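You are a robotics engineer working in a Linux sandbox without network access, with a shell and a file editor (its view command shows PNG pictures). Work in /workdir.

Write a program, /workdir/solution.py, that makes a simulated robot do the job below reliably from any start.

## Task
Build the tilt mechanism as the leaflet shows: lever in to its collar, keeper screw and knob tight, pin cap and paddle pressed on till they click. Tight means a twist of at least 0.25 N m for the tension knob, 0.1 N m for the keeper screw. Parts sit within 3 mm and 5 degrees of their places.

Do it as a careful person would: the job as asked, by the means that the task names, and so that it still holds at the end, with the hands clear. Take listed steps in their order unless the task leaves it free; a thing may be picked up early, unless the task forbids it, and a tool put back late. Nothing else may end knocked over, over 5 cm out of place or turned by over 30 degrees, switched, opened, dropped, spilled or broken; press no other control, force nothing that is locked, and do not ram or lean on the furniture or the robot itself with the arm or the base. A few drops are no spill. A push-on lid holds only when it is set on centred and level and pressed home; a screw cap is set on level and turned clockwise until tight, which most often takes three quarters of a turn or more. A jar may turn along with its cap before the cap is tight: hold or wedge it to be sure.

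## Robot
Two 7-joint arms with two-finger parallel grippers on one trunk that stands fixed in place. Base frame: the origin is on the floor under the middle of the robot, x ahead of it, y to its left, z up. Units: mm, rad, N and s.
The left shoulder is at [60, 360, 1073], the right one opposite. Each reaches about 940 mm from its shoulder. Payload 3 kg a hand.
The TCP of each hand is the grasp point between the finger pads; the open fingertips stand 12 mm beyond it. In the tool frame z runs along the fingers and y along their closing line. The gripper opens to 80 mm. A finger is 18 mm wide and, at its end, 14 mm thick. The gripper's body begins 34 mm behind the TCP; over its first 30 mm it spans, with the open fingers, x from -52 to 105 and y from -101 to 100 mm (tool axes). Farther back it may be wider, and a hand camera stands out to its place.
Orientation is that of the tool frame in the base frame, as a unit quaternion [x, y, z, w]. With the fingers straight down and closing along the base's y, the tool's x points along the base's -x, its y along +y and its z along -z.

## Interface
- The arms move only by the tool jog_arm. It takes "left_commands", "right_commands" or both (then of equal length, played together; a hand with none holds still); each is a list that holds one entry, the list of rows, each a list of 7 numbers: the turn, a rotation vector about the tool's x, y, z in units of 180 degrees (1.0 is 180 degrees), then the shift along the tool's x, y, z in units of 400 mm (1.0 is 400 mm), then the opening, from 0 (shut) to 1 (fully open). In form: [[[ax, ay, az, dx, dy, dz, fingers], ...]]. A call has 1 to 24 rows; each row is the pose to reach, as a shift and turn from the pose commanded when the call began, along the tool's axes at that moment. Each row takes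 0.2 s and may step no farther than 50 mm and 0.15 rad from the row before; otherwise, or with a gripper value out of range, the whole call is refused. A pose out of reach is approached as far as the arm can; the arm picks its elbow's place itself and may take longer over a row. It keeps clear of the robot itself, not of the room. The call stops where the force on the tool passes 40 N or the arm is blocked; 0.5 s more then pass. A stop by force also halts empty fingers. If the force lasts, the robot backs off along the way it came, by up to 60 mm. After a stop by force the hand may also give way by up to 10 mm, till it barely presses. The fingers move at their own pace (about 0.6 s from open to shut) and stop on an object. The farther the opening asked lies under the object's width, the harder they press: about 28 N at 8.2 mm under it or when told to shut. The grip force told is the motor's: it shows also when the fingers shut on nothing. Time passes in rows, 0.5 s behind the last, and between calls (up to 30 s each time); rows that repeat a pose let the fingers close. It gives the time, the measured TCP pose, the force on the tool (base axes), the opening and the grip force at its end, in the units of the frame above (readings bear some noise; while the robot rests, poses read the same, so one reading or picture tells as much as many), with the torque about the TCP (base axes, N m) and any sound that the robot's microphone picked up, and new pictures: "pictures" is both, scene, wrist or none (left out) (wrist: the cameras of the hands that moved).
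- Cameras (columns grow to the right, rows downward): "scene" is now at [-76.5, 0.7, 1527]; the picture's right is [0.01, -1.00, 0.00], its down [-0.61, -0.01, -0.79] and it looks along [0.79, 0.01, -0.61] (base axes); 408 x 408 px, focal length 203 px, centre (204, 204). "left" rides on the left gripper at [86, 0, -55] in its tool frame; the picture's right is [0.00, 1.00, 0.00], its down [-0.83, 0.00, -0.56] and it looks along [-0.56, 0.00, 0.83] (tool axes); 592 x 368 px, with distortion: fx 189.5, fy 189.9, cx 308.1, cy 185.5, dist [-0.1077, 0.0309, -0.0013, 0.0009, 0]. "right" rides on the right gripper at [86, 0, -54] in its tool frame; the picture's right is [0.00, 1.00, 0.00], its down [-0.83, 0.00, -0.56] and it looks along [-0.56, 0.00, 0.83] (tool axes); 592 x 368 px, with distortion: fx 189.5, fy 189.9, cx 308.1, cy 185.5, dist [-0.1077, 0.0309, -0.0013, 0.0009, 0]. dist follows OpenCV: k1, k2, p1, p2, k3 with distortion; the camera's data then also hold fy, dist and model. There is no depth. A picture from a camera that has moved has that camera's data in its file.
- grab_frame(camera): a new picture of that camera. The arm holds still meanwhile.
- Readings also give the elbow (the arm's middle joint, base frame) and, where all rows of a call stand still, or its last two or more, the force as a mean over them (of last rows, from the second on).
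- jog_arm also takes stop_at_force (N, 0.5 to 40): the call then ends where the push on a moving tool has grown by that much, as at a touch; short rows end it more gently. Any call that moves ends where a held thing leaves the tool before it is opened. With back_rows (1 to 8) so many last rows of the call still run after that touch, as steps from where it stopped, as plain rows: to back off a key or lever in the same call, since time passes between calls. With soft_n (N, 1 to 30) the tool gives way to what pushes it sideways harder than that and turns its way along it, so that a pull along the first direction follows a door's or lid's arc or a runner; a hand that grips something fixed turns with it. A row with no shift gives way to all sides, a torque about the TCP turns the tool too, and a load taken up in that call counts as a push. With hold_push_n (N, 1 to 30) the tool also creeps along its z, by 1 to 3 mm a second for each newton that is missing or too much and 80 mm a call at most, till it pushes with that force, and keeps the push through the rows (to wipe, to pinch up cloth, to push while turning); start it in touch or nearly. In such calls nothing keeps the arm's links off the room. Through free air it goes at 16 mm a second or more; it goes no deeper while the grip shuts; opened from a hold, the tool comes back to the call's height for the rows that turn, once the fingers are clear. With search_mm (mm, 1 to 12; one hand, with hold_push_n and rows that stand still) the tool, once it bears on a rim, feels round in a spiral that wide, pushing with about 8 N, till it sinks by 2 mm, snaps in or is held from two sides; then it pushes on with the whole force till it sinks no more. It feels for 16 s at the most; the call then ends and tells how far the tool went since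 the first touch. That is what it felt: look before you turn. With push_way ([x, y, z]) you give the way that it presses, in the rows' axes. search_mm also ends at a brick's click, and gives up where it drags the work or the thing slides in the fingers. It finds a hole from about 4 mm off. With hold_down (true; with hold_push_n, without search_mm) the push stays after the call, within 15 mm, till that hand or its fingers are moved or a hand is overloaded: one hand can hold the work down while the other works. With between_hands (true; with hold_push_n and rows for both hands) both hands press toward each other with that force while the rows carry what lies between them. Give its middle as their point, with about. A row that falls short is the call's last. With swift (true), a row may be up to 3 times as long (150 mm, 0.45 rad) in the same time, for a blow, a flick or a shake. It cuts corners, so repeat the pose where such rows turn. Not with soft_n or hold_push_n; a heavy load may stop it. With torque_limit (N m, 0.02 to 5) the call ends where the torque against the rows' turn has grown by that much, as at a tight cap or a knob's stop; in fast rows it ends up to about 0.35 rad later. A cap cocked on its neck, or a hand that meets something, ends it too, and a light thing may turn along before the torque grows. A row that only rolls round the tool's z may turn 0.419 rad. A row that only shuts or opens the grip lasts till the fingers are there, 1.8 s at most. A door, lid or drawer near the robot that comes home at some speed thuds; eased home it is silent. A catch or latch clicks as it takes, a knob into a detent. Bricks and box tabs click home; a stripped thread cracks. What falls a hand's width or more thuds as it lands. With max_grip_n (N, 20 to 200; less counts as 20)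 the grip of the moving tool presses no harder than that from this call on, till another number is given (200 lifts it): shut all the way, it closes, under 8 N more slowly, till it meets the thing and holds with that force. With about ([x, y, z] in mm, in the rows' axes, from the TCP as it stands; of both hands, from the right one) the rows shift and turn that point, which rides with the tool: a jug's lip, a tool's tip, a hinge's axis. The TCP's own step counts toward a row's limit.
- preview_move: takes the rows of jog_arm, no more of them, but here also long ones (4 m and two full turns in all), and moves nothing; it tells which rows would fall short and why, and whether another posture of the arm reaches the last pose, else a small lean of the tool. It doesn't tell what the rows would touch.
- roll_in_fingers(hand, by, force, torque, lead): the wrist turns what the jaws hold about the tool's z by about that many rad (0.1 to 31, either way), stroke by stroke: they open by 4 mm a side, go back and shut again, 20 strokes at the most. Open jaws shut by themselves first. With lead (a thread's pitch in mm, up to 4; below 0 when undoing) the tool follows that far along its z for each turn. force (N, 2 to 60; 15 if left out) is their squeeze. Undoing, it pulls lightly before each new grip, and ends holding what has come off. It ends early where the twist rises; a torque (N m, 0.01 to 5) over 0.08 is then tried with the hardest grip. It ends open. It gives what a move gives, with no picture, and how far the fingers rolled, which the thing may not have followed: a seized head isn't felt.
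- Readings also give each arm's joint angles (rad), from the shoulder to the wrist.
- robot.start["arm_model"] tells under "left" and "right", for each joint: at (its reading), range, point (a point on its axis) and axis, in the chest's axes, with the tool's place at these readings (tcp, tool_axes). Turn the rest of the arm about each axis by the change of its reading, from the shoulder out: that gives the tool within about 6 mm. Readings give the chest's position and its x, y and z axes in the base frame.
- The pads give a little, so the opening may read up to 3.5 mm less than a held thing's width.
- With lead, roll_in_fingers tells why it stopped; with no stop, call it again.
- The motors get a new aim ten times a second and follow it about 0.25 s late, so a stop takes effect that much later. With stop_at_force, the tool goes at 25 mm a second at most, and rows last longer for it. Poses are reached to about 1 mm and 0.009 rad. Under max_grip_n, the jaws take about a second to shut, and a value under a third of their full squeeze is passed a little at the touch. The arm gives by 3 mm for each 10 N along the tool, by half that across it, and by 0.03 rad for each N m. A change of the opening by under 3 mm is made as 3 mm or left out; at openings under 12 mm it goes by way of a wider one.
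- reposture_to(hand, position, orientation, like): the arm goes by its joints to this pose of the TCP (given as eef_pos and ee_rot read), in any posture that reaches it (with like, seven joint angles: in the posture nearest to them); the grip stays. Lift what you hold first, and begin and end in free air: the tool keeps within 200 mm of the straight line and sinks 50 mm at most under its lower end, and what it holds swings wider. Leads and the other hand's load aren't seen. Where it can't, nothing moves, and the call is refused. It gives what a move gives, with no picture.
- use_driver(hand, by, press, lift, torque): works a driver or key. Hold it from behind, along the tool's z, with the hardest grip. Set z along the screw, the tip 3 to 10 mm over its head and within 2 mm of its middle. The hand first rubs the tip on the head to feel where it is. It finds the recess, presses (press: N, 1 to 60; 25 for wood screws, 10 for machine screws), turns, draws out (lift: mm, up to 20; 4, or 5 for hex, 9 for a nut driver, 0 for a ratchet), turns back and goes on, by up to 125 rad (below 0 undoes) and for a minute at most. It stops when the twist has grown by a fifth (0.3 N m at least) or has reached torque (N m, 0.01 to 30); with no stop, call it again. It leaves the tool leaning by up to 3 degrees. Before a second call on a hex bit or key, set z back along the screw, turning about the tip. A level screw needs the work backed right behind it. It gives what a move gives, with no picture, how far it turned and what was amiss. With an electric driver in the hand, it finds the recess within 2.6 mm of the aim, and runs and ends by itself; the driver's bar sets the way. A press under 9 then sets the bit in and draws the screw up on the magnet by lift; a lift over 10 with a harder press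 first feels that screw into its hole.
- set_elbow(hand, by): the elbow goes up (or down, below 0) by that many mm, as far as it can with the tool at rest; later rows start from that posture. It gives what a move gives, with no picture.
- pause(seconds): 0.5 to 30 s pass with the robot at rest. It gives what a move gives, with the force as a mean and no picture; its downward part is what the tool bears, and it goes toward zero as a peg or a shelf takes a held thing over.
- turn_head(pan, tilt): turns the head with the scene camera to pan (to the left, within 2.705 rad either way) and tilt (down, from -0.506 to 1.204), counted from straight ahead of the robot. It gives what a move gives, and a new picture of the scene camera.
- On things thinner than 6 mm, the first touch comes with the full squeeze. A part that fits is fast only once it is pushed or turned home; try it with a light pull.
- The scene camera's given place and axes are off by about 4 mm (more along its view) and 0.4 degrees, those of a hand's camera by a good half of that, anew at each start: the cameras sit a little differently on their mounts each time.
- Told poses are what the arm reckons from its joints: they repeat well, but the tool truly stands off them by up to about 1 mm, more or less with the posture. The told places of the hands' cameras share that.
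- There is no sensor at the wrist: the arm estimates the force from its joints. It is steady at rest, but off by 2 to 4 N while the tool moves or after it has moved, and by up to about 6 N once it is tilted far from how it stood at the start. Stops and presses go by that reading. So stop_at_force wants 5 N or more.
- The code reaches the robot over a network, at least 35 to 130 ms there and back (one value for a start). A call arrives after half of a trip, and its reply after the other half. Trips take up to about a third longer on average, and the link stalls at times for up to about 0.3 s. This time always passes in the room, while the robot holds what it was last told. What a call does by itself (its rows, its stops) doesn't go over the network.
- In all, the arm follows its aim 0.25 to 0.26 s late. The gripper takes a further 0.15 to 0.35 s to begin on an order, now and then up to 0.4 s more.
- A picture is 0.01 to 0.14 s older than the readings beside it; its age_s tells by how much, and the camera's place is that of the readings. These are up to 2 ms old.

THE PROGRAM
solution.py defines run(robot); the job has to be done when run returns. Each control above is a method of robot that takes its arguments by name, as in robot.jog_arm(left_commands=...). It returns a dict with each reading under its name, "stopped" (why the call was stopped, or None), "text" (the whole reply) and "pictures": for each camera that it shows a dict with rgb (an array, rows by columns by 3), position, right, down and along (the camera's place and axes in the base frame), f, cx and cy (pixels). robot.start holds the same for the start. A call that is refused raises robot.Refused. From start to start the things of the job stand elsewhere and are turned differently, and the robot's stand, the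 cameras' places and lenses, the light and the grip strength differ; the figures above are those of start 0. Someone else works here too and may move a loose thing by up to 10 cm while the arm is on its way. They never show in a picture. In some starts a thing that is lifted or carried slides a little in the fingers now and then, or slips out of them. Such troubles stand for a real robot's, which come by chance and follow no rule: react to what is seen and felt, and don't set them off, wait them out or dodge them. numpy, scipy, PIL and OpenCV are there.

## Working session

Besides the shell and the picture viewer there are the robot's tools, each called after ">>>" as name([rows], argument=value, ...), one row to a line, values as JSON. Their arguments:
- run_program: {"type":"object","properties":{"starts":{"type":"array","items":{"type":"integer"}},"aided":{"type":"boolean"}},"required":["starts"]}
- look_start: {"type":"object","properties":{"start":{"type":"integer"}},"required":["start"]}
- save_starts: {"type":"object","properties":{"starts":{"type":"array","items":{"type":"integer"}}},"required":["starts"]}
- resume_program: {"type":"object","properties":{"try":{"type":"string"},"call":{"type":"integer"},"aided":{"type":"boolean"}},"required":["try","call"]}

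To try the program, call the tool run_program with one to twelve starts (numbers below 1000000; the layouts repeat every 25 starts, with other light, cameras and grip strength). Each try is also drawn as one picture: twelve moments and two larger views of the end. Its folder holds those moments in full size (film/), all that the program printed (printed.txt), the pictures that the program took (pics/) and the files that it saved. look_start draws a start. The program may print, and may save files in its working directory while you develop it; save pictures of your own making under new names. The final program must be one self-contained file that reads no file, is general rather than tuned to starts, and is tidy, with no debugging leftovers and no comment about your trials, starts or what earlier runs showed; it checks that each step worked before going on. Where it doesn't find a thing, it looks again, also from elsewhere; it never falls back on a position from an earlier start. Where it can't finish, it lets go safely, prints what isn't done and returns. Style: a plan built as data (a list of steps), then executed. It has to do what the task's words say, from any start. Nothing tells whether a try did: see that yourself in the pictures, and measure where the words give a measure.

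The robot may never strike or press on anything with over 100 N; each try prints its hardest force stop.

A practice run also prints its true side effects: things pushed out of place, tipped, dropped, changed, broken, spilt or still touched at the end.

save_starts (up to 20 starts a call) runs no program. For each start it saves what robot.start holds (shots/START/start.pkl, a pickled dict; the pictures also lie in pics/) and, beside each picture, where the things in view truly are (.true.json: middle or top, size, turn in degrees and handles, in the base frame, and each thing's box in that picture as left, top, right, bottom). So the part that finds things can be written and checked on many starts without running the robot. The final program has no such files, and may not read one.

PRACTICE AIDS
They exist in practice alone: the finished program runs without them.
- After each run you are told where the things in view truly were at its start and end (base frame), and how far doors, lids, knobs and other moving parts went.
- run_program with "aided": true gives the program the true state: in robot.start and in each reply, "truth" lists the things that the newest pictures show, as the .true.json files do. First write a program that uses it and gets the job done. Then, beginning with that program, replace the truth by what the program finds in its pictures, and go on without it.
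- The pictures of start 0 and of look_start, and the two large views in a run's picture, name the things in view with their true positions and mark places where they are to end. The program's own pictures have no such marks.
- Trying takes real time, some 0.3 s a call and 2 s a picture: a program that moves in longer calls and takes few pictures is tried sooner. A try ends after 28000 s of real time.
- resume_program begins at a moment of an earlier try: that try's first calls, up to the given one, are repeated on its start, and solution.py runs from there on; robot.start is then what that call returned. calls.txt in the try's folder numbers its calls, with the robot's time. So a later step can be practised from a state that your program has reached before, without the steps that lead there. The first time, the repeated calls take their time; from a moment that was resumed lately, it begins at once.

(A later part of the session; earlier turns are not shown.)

```bash
cd /workdir; ls; wc -l src/*; cat tmp/cfg.json; cat dev/lab_drv.py; grep -n "^def \|^class " src/h_steps.py
```

```text
__pycache__
dev
pics
runs
shots
solution.py
src
start0
tmp
   244 src/a_geometry.py
   123 src/b_models.py
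   151 src/b_parts.py
   184 src/c_camera.py
   228 src/c_camera2.py
   220 src/d_hand.py
   184 src/e_bench.py
   228 src/f_sight.py
   267 src/g_moves.py
   468 src/h_steps.py
  2297 total
{"choices": [{"state": "/workdir/tmp/st_048_start52_410.pkl", "start": "/workdir/runs/048_start52/start.pkl", "at": [[625.277431015839, 119.42973138506409, 1013.3723583973728], [470.0, -420.3, 1039.8]]}, {"state": "/workdir/tmp/st_048_start39_512.pkl", "start": "/workdir/runs/048_start39/start.pkl", "at": [[621.2041293907769, 21.025346693721616, 1008.2347810338715], [469.8, -419.7, 1040.9]]}, {"state": "/workdir/tmp/st_048_start40_449.pkl", "start": "/workdir/runs/048_start40/start.pkl", "at": [[624.9176629804472, 29.215448447664976, 1009.5131678156995], [470.1, -420.3, 1040.3]]}]}
take_driver = lambda bench: None
def lab(bench):
    attempt(bench, drive_screw); bench.left.look(); print(_D.truth['screw'])
    raise SystemExit
PLAN[14] = ('lab', lab)
18:def clear_ground(bench, poses):
25:def hold_board(bench, hand):
37:def draw_plate(bench):
58:def bring_plate(bench):
75:def bring(bench, name):
84:def take_aim(bench, hand):
95:def insert(bench, hand, spin):
118:def mount(bench, name):
126:def set_screw(bench, name):
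131:def touch(bench, hand, spot):
147:def clicked(bench):
151:def squeeze(bench, idles):
167:def press_on(bench, name):
195:def screw_on_knob(bench):
225:def hand_over(bench, giver, choices):
258:def sight_tip(hand):
268:def true_up(bench, hand):
285:def lay_driver(bench, hand):
297:def pick_driver(bench):
303:def take_driver(bench):
316:def stroke(bench, hand, spot, yaw):
338:def drive_screw(bench):
356:def return_driver(bench):
371:def withdraw(bench):
402:def put_down(bench, hand):
413:def recover(bench):
431:def resume(bench, action):
441:def attempt(bench, action, *arguments):
450:def give_up(bench, steps):
457:def run(robot):
```

```bash
cd /workdir; cat src/h_steps.py
```

```text
# ---------------------------------------------------------------- the steps

KNOB_LEAD = 1.5
DRIVEN = (5.5, 10)  # how far below the loose screw's top the screwdriver's tip lies once the screw is down
PRESSES = (8, 14, 20, 25, 29, 33, 36, 42, 50)
NUDGES = [np.zeros(3)] * 2 + [apply(turn(Z, degrees), (size, 0, 0)) for size, degrees in
                              ((1, 0), (1, 180), (1, 90), (1, 270), (2, 45), (2, 225), (2, 135), (2, 315), (2.5, 180), (2.5, 0))]
# The screwdriver's pose as it passes from hand to hand, and the left hand's grips from behind.
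# The two hands close crosswise, so that each one's pads true up what the other's leave free.
MEETING = frame((0, 4, 3), (680, -130, 920))
FROM_BEHIND, FROM_ASIDE = grips(180, 29.2, (0,), (90, 270)), PARTS[DRIVER].grips[:2]
# Where the left hand holds against the push of the right one.
BACKINGS = {"cap": SEATS["pin"] @ shift(0, 0, 91.5), "paddle": frame(Y, (LEVER_HOLE[0], 33, 36))}


def clear_ground(bench, poses):
    """Moves aside what stands where the plate is to come."""
    for name in movable(bench):
        if min(gap(SHAPES["plate"], pose, apply(bench.pose(name), SHAPES[name].cloud)) for pose in poses) < 9:
            set_aside(bench, name)


def hold_board(bench, hand):
    """Presses the board down with the shut fingers; the push lasts till the hand is moved."""
    spots = apply(bench.board, list(itertools.product((-150, -110, -70, -30), hand.side * np.arange(260, 440, 35), [17])))
    ways = [[shift(spot + up * Z) @ turn(Z, roll) @ DOWN for up in (0, 70)] for spot in spots for roll in (0, 45, -45, 90, -90)]
    best, _ = bench.rate(hand, ways, 0, bench.cloud(hand), tight=6)
    if best is None:
        raise Trouble("there is no room to hold the board")
    bench.travel(hand, ways[best][1], 0)
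    hand.feel(shift(0, 0, -8) @ ways[best][0], step=3)
    hand.rows([hand.aim] * 6, hold_push_n=20, hold_down=True)


def draw_plate(bench):
    """Hooks the shut fingers behind the nearer cheek and draws the plate toward the robot."""
    plate = bench.poses["plate"]
    toward = -np.sign(plate[0, 1]) * plate[:3, 1]
    pull = toward * np.clip(plate[0, 3] - 790, 30, 90)
    clear_ground(bench, [shift(share * pull) @ plate for share in (0.5, 1)])
    hooks = [shift(10 * toward) @ plate @ shift(-5, 0, 52) @ turn(Z, 90 * np.sign(plate[0, 1])) @ turn(Y, pitch) @ DOWN
             for pitch in (-15, -22, -29)]
    rated = [(*bench.rate(hand, [[hook, shift(0, 0, 40) @ hook] for hook in hooks], 0, bench.points()), hand) for hand in bench.hands]
    best, _, hand = min(rated, key=lambda r: r[1])
    if best is None:
        raise Trouble("the plate is out of reach")
    bench.park(hand)
    hold_board(bench, hand.other)
    bench.travel(hand, shift(0, 0, 40) @ hooks[best], 0)
    if not hand.feel(hooks[best], step=4):
        hand.feel(shift(pull + 10 * toward + 14 * Z) @ hooks[best], force=36, step=5)
    hand.feel(shift(-6 * toward) @ hand.aim, shift(0, 0, 40) @ hand.aim, force=15, step=5)
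    hand.other.line(shift(0, 0, 30) @ hand.other.aim, step=6)


def bring_plate(bench):
    work = bench.board @ WORK
    clear_ground(bench, [work])
    if "plate" not in bench.poses:
        locate(bench, "plate")
    if apart(bench.poses["plate"], work) > 6:
        if not direct_move(bench, "plate", on_floor(work), bench.hands, movable(bench)):
            draw_plate(bench)
            withdraw(bench)
            survey(bench)  # the board may have slid along
        hand = fetch(bench, "plate", on_floor(work)).hand
        set_down(bench, hand, on_floor(work))
    sight_plate(bench, bench.left)
    if apart(bench.poses["plate"], work) > 10:
        raise Trouble("the plate is not at the place for the work")


def bring(bench, name):
    """Fetches a part and holds it before its seat; returns the turn that it has there."""
    hand = bench.hand_for(name)
    if bench.watcher is not hand:
        sight_plate(bench, hand)
    fetch(bench, name, in_seat(bench, name))
    return approach(bench, hand, in_seat(bench, name))


def take_aim(bench, hand):
    """Measures the load and, where enough of it shows, the plate in one picture."""
    shot = hand.look()
    shot.blockers.append((hand.other.shape(), hand.other.pose))
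    if hand.held != DRIVER:
        check_load(bench, hand, shot)
    found = fit_plate(bench, bench.poses["plate"], [shot], 1.5, (4, 3, 2, 1.5))
    if found.support > 0.3 and found.count > 100:
        bench.poses["plate"] = found.pose


def insert(bench, hand, spin):
    """Slides the load into its seat by feel; where it bears on something, tries a little to the sides."""
    name, part = hand.held, PARTS[hand.held]
    take_aim(bench, hand)
    seat, way = bench.seat(name), np.array(part.way, float)
    at = lambda point: seat @ shift(point) @ spin @ hand.grip.pose
    hand.feel(at(way[0]))
    depth = way[0, 2]
    for count, nudge in enumerate(NUDGES):
        ahead = [(*way[np.abs(way[:, 2] - depth).argmin(), :2], depth), *way[way[:, 2] < depth], way[-1] - 3 * Z]
        hand.feel(*(at(point + nudge * part.stray) for point in ahead), force=part.push if count else 6, step=part.pace)
        if not hand.bears(hand.grip):
            raise Trouble(f"the {name} has left the fingers")
        depth = (inv(seat) @ bench.pose(name))[2, 3]
        if depth - way[-1, 2] <= part.home:
            bench.mounted[name] = inv(bench.poses["plate"]) @ seat @ shift(way[-1])
            return
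        hand.line(shift(4 * seat[:3, 2]) @ hand.aim, step=4)
        depth += 4
    hand.feel(shift((way[0, 2] - depth) * seat[:3, 2]) @ hand.aim, force=20, step=4)
    raise Trouble(f"the {name} does not go in")


def mount(bench, name):
    hand = bench.hand_for(name)
    if name not in bench.mounted:
        insert(bench, hand, bring(bench, name))
        let_go(hand)
    check_seat(bench, hand, name)


def set_screw(bench, name):
    mount(bench, name)
    check_seat(bench, bench.right, "keeper")


def touch(bench, hand, spot):
    """Sets the shut fingertips against a spot whose z points out of it; returns the force read before the touch."""
    pitches = [(pitch, spin) for pitch in (-28, -40, -55, 40, 55) for spin in range(0, 360, 15)]
    tips = [turn(Z, spin) @ turn(Y, pitch) @ DOWN @ shift(9.2 * np.sign(pitch), 0, -12.4) for pitch, spin in pitches]
    ways = [[spot @ shift(0, 0, out) @ tip for out in (4, 10, 20)] for tip in tips]
    best, _ = bench.rate(hand, ways, 0, bench.cloud(hand), [abs(pitch) / 15 for pitch, _ in pitches], 0)
    if best is None:
        raise Trouble(f"the {hand.name} hand has no room to press")
    bench.travel(hand, ways[best][-1], 0)
    hand.feel(ways[best][0], step=4)
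    idle = hand.force
    if not hand.feel(spot @ shift(0, 0, -8) @ tips[best], force=5, step=1):
        raise Trouble(f"the {hand.name} hand felt nothing to press on")
    return idle


def clicked(bench):
    return any("snap" in sound or "click" in sound for hand in bench.hands for sound in hand.sounds)


def squeeze(bench, idles):
    """Presses with both hands across the plate, equally hard and harder step by step, till it clicks; then eases off."""
    left, right = bench.hands
    ways = [-hand.side * bench.poses["plate"][:3, 1] for hand in bench.hands]
    forces, out = (PRESSES[:5], 0) if right.held else (PRESSES, 12)
    for force in forces:
        goals = [shift(way * np.clip((force + (hand.force - idle) @ way) / 2.4, 0, 6)) @ hand.aim
                 for hand, way, idle in zip(bench.hands, ways, idles)]
        reply = left.rows([blend(left.aim, goals[0], 0.5), goals[0]], partner=[blend(right.aim, goals[1], 0.5), goals[1]])
        if clicked(bench) or reply["stopped"]:
            break
    eased = [[shift(share * ((hand.pose - hand.aim)[:3, 3] - out * way)) @ hand.aim for share in np.linspace(0, 1, 9)[1:]]
             for hand, way in zip(bench.hands, ways)]
    left.rows(eased[0], partner=eased[1])


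def press_on(bench, name):
    """The right hand pushes a part on till it clicks, while the left one holds against it."""
    left, right = bench.hands
    if name == "paddle" and name not in bench.mounted:
        bench.mounted["lever"] = check_seat(bench, right, "lever")
    spin = None if name in bench.mounted else bring(bench, name)
    if spin is not None:
        left.sounds, right.sounds = [], []
    if not clicked(bench):
        idle = touch(bench, left, bench.poses["plate"] @ BACKINGS[name])
        if spin is not None:
            own = right.force
            insert(bench, right, spin)
            if name == "cap" and not clicked(bench):  # let go too early, it may spring off
                squeeze(bench, (idle, own))
            let_go(right)
            if not clicked(bench) and seated(bench, name, [right.look()]) is None:
                left.feel(shift(15 * bench.poses["plate"][:3, 1]) @ left.aim, force=15, step=5)
                check_seat(bench, right, name)
                idle = touch(bench, left, bench.poses["plate"] @ BACKINGS[name])
        if not clicked(bench):
            squeeze(bench, (idle, touch(bench, right, bench.pose(name) @ shift(0, 0, SHAPES[name].size[2] + 2))))
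        left.feel(shift(15 * bench.poses["plate"][:3, 1]) @ left.aim, force=15, step=5)
    check_seat(bench, right, name)
    if not clicked(bench):
        raise Trouble(f"the {name} has not clicked")


def screw_on_knob(bench):
    """Sets the knob on the stud and turns it till it is down and tight."""
    hand = bench.left
    if "knob" in bench.mounted:
        grip, place = PARTS["knob"].grips[0], on_floor(bench.pose("knob"))
        cost, pose = access(bench, hand, "knob", grip, place, bench.cloud(hand, "knob"))
        if cost == np.inf:
            raise Trouble("there is no room to turn the knob")
        bench.travel(hand, shift(0, 0, 50) @ pose @ grip.pose, grip.width + 12)
        hand.feel(pose @ grip.pose, step=4)
    else:
        insert(bench, hand, bring(bench, "knob"))
        grip, hand.held, hand.grip = hand.grip, None, None
    to_go, tight = (bench.mounted["knob"] - SEATS["knob"])[2, 3], False
    for _ in range(8):
        reply = hand.work("roll_in_fingers", by=20, force=30, torque=0.4, lead=KNOB_LEAD)
        to_go, tight = to_go - reply["fingers rolled"] * KNOB_LEAD / (2 * np.pi), "twist" in (reply["stopped"] or "")
        if reply["stopped"] or to_go < -5:
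            break
    if tight and to_go > 3.5:  # it has jammed on the way down
        hand.work("roll_in_fingers", by=-3, force=30, torque=1, lead=-KNOB_LEAD)
    bench.mounted["knob"] = SEATS["knob"] @ shift(0, 0, 0 if tight and to_go < 3.5 else np.clip(to_go, 5, 10))
    hand.asked = 0
    hand.fingers(grip.width + 10)
    hand.feel(shift(0, 0, 45) @ hand.aim, force=12, step=5)
    if not (tight and to_go < 3.5):
        raise Trouble("the knob is not down and tight")
    check_seat(bench, hand, "knob")


def hand_over(bench, giver, choices):
    """Passes the screwdriver to the other hand, which takes it in one of the given grips."""
    taker = giver.other
    bench.park(taker)
    bench.travel(giver, MEETING @ giver.grip.pose)
    shots = [giver.look()]
    check_load(bench, giver, shots[0])
    ways = [[bench.pose(DRIVER) @ grip.pose @ shift(0, 0, -out) for out in (0, 25, 55)] for grip in choices]
    best, _ = bench.rate(taker, ways, 46, bench.cloud(taker), [grip.cost for grip in choices])
    if best is None:
        raise Trouble("there is no room to pass the screwdriver")
    bench.travel(taker, ways[best][-1], 46)
    shots.append(taker.look())
    shots[1].blockers.append((giver.shape(), giver.pose))
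    pose = fit(SHAPES[DRIVER], bench.pose(DRIVER), shots, (1.5, 1.5, 1.5, 1, 1, 1)).pose
    for roll in (0, 7.5, -7.5, 15, -15, 0):  # the opening tells when the pads lie on the flats of the handle
        grip = replace(choices[best], pose=turn(Z, roll) @ choices[best].pose)
        taker.fingers(46)
        if not taker.feel(pose @ grip.pose, force=8, step=5):
            taker.fingers(0)
        if not grip.width + 0.6 < taker.opening < 38:
            break
    if not taker.bears(grip):
        taker.fingers(46)
        taker.feel(ways[best][-1], force=15, step=5)
        raise Trouble(f"the {taker.name} hand did not get hold of the screwdriver")
    taker.held, taker.move, taker.grip = DRIVER, replace(giver.move, grip=grip), grip
    giver.grip = replace(giver.grip, width=38)
    let_go(giver)
    giver.line(giver.aim @ shift(0, 0, -50), step=15)
    bench.park(giver)


def sight_tip(hand):
    """Measures where the screwdriver's tip is: how far out by a touch on the board below, and how far aside by sight."""
    touched, length = hand.feel(shift(0, 0, -70) @ hand.aim, force=5), hand.pose[2, 3] - BOARD
    hand.line(shift(0, 0, 45) @ hand.aim, step=10)
    tip = find_tip(hand.look(), length) if touched and hand.bears(hand.grip) else None
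    if tip is not None:
        hand.grip = replace(hand.grip, pose=shift(-hand.move.grip.pose[:3, 3]) @ hand.move.grip.pose @ swing(tip, Z) @ shift(-tip))
    return tip


def true_up(bench, hand):
    """Finds the screwdriver's tip; if it points far aside, stands it on the board and brings the hand over it."""
    spots = apply(bench.board, list(itertools.product(range(-70, 1, 10), range(100, 390, 10), [0])))
    spot = spots[cKDTree(bench.points(DRIVER)[:, :2]).query(spots[:, :2])[0].argmax()]
    bench.park(hand.other)
    approach(bench, hand, Place(shift(spot), np.outer((20, 25), Z), 0))
    tip = sight_tip(hand)
    for _ in range(2):
        if tip is not None and norm(tip[:2] / (7, 4)) > 1:
            hand.line(shift(0, 0, -35) @ hand.aim, step=10)
            hand.feel(shift(0, 0, -25) @ hand.aim, force=5)
            hand.line(hand.aim @ shift(tip[0], tip[1], 2), step=1.5)
            hand.line(shift(0, 0, 12) @ hand.aim, step=4)
            tip = sight_tip(hand)
    return tip is not None and norm(tip[:2]) < 12


def lay_driver(bench, hand):
    """For a screwdriver that has slid down in the left hand: stands its tip on the board, leans it over and lets go."""
    spot = apply(bench.board, (-65, 220, 0))
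    hand.grip = replace(hand.grip, pose=shift(0, 0, 216 - hand.grip.pose[2, 3]) @ hand.grip.pose, width=45)
    bench.park(hand.other)
    bench.travel(hand, shift(spot + 245 * Z) @ turn(Z, 90) @ DOWN)
    hand.feel(shift(0, 0, -90) @ hand.aim, force=5, step=3)
    hand.feel(*(about(shift(0, 0, 2) @ hand.aim, spot, turn(X, -degrees)) for degrees in range(5, 71, 5)), force=12, step=5)
    bench.poses[DRIVER] = shift(spot + 102 * Y) @ turn(Z, 90) @ resting(DRIVER, *PARTS[DRIVER].rests[0])
    let_go(hand)


def pick_driver(bench):
    """Ends with the screwdriver in the right hand; where that cannot get at it, the left one passes it over."""
    if fetch(bench, DRIVER, on_floor(MEETING)).hand is bench.left:
        hand_over(bench, bench.left, FROM_ASIDE)


def take_driver(bench):
    """Ends with the screwdriver held from behind by the left hand."""
    if bench.left.held != DRIVER:
        pick_driver(bench)
        lay = bench.right.move.source
        flats = inv(lay) @ frame(lay[:3, 2], lay[:3, 3])
        hand_over(bench, bench.right, [replace(grip, pose=flats @ grip.pose) for grip in FROM_BEHIND])
    if not true_up(bench, bench.left):
        if bench.left.bears(bench.left.grip):
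            return_driver(bench)
        raise Trouble("the screwdriver does not sit straight in the left hand")


def stroke(bench, hand, spot, yaw):
    """Winds the screwdriver back to the yaw, sets its tip on the spot, presses, and turns it by three quarters.

    Returns how far below the spot the tip has got, and whether the twist stopped the turn twice over.
    """
    at = lambda z, degrees: shift(*spot[:2], z) @ turn(Z, yaw - degrees) @ hand.grip.pose
    turned = lambda: (yaw - heading(bench.pose(DRIVER)) + 45) % 360 - 45
    hand.line(*(at(spot[2] + 6, degrees) for degrees in np.linspace(turned(), 0, 5)), step=5)
    hand.feel(at(spot[2] - 13, 0), force=5, step=1)
    stops, end = 0, 270
    while stops < 2:
        z = (hand.aim @ inv(hand.grip.pose))[2, 3]
        reply = hand.rows([at(z, degrees) for degrees in np.arange(end, turned() + 2, -5)[::-1]], hold_push_n=10, torque_limit=0.3)
        if "torque" not in (reply["stopped"] or ""):
            break
        stops, end = stops + 1, turned() + 25
    depth = spot[2] - bench.pose(DRIVER)[2, 3]
    hand.aim[2, 3] = hand.pose[2, 3]
    hand.line(shift(0, 0, depth + 6) @ hand.aim, step=3)
    return depth, stops == 2


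def drive_screw(bench):
    """Turns the keeper screw in till it is down and tight; after a stroke that gains no depth, aims a little aside."""
    take_driver(bench)
    hand = bench.left
    head = lambda: bench.seat("screw") @ shift(0, 0, PARTS["screw"].way[-1][2] + SHAPES["screw"].size[2])
    approach(bench, hand, Place(head(), np.outer((6, 25), Z), 0))
    take_aim(bench, hand)
    yaw = heading(bench.pose(DRIVER)) + np.degrees(hand.arm.limits[6, 1] - 0.5 - hand.joints[6])
    depth, tight, misses = 0, False, 0
    while not tight and depth < DRIVEN[1] and misses < len(NUDGES) and hand.bears(hand.grip):
        before, (depth, tight) = depth, stroke(bench, hand, head()[:3, 3] + NUDGES[misses], yaw)
        misses += depth < before + 0.4
    hand.line(shift(0, 0, 25) @ hand.aim, step=10)
    if not (tight and DRIVEN[0] < depth < DRIVEN[1]):
        raise Trouble("the keeper screw is not down and tight")
    bench.mounted["screw"], bench.screw_tight = SEATS["screw"], True


def return_driver(bench):
    home = bench.homes.get(DRIVER)
    if home is None:
        return
    if bench.left.held == DRIVER:
        hand_over(bench, bench.left, FROM_ASIDE)
    else:
        pick_driver(bench)
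    set_down(bench, bench.right, on_floor(home))
    locate(bench, DRIVER)
    if apart(bench.poses[DRIVER] @ turn(Z, -heading(inv(home) @ bench.poses[DRIVER])), home) > 20:
        raise Trouble("the screwdriver is not back in its place")
    del bench.homes[DRIVER]


def withdraw(bench):
    for hand in bench.hands:
        bench.park(hand)


# ---------------------------------------------------------------- the plan

PLAN = [
    ("find the parts", survey),
    ("bring the plate within reach of both hands", bring_plate),
    ("calibrate the hand cameras on the plate", calibrate_cameras),
    ("set the rubber stop on its peg", mount, "stop"),
    ("lower the housing between the cheeks", mount, "housing"),
    ("push the pivot pin through", mount, "pin"),
    ("press the pin cap on", press_on, "cap"),
    ("set the spring over the stud", mount, "spring"),
    ("set the sleeve over the spring", mount, "sleeve"),
    ("lay the washer on the spring", mount, "washer"),
    ("screw the tension knob on tight", screw_on_knob),
    ("push the lever in to its collar", mount, "lever"),
    ("set the keeper over the lever", mount, "keeper"),
    ("set the keeper screw in its hole", set_screw, "screw"),
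    ("tighten the keeper screw", drive_screw),
    ("put the screwdriver back", return_driver),
    ("press the paddle on", press_on, "paddle"),
    ("stand the gas lift in the socket", mount, "gas lift"),
    ("take the hands away", withdraw),
]
TRIES = 5


def put_down(bench, hand):
    """Sets the load down where it came from, or else on a free spot."""
    name, cloud = hand.held, bench.cloud(hand)
    known = {"plate": [bench.board @ WORK], DRIVER: [bench.homes.get(DRIVER)]}.get(name, []) + [hand.move.source]
    free = (pose for spot in free_spots(bench, name) for pose in free_poses(bench, name, spot, PARTS[name].rests))
    for place in map(on_floor, itertools.chain(known, free)):
        if access(bench, hand, name, hand.move.grip, place, cloud)[0] < np.inf:
            return set_down(bench, hand, place)
    raise Trouble(f"there is no place to set the {name} down")


def recover(bench):
    """After a trouble: notes what the hands have lost and sets down what they hold, except a screwdriver ready for use."""
    bench.watcher = None
    for hand in bench.hands:
        name = hand.held
        ready = name == DRIVER and hand.move.grip.pose[2, 2] < -0.99
        if hand.drift > 1.7 and name != "plate":
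            bench.unwind(hand)
        if name and not hand.pinches():
            toppled = shift(bench.middle(name)) @ resting(name, *LYING)
            bench.poses[name] = grounded(name, toppled if ready else bench.pose(name), BOARD)
            hand.held = hand.grip = None
        elif name and not ready:
            put_down(bench, hand)
        elif name and not hand.bears(hand.grip):
            lay_driver(bench, hand)


def resume(bench, action):
    """Gets ready to try a step again; the keeper and its screw may have been upset as long as they are loose."""
    recover(bench)
    if action not in (drive_screw, return_driver) and bench.left.held:
        return_driver(bench)
    for name in ("keeper", "screw"):
        if name in bench.mounted and not bench.screw_tight:
            check_seat(bench, bench.right, name)


def attempt(bench, action, *arguments):
    try:
        action(bench, *arguments)
        return True
    except Trouble as trouble:
        print(f"  trouble: {trouble}")
        return False


def give_up(bench, steps):
    for action in (recover, return_driver, withdraw):
        if "board" in bench.poses:
            any(attempt(bench, action) for _ in range(2))
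    print("Not done: " + "; ".join(title for title, *_ in steps))


def run(robot):
    bench, index, failures, went_well = Bench(robot), 0, [0] * len(PLAN), True
    while index < len(PLAN):
        title, action, *part = PLAN[index]
        print(title)
        went_well = (went_well or attempt(bench, resume, action)) and attempt(bench, action, *part)
        failures[index] += not went_well
        if failures[index] == TRIES:
            return give_up(bench, PLAN[index:])
        undone = [i for i, (_, _, *part) in enumerate(PLAN[:index]) if part and part[0] not in bench.mounted]
        index = min(undone + [index + went_well])
    print("The tilt mechanism is built.")
```

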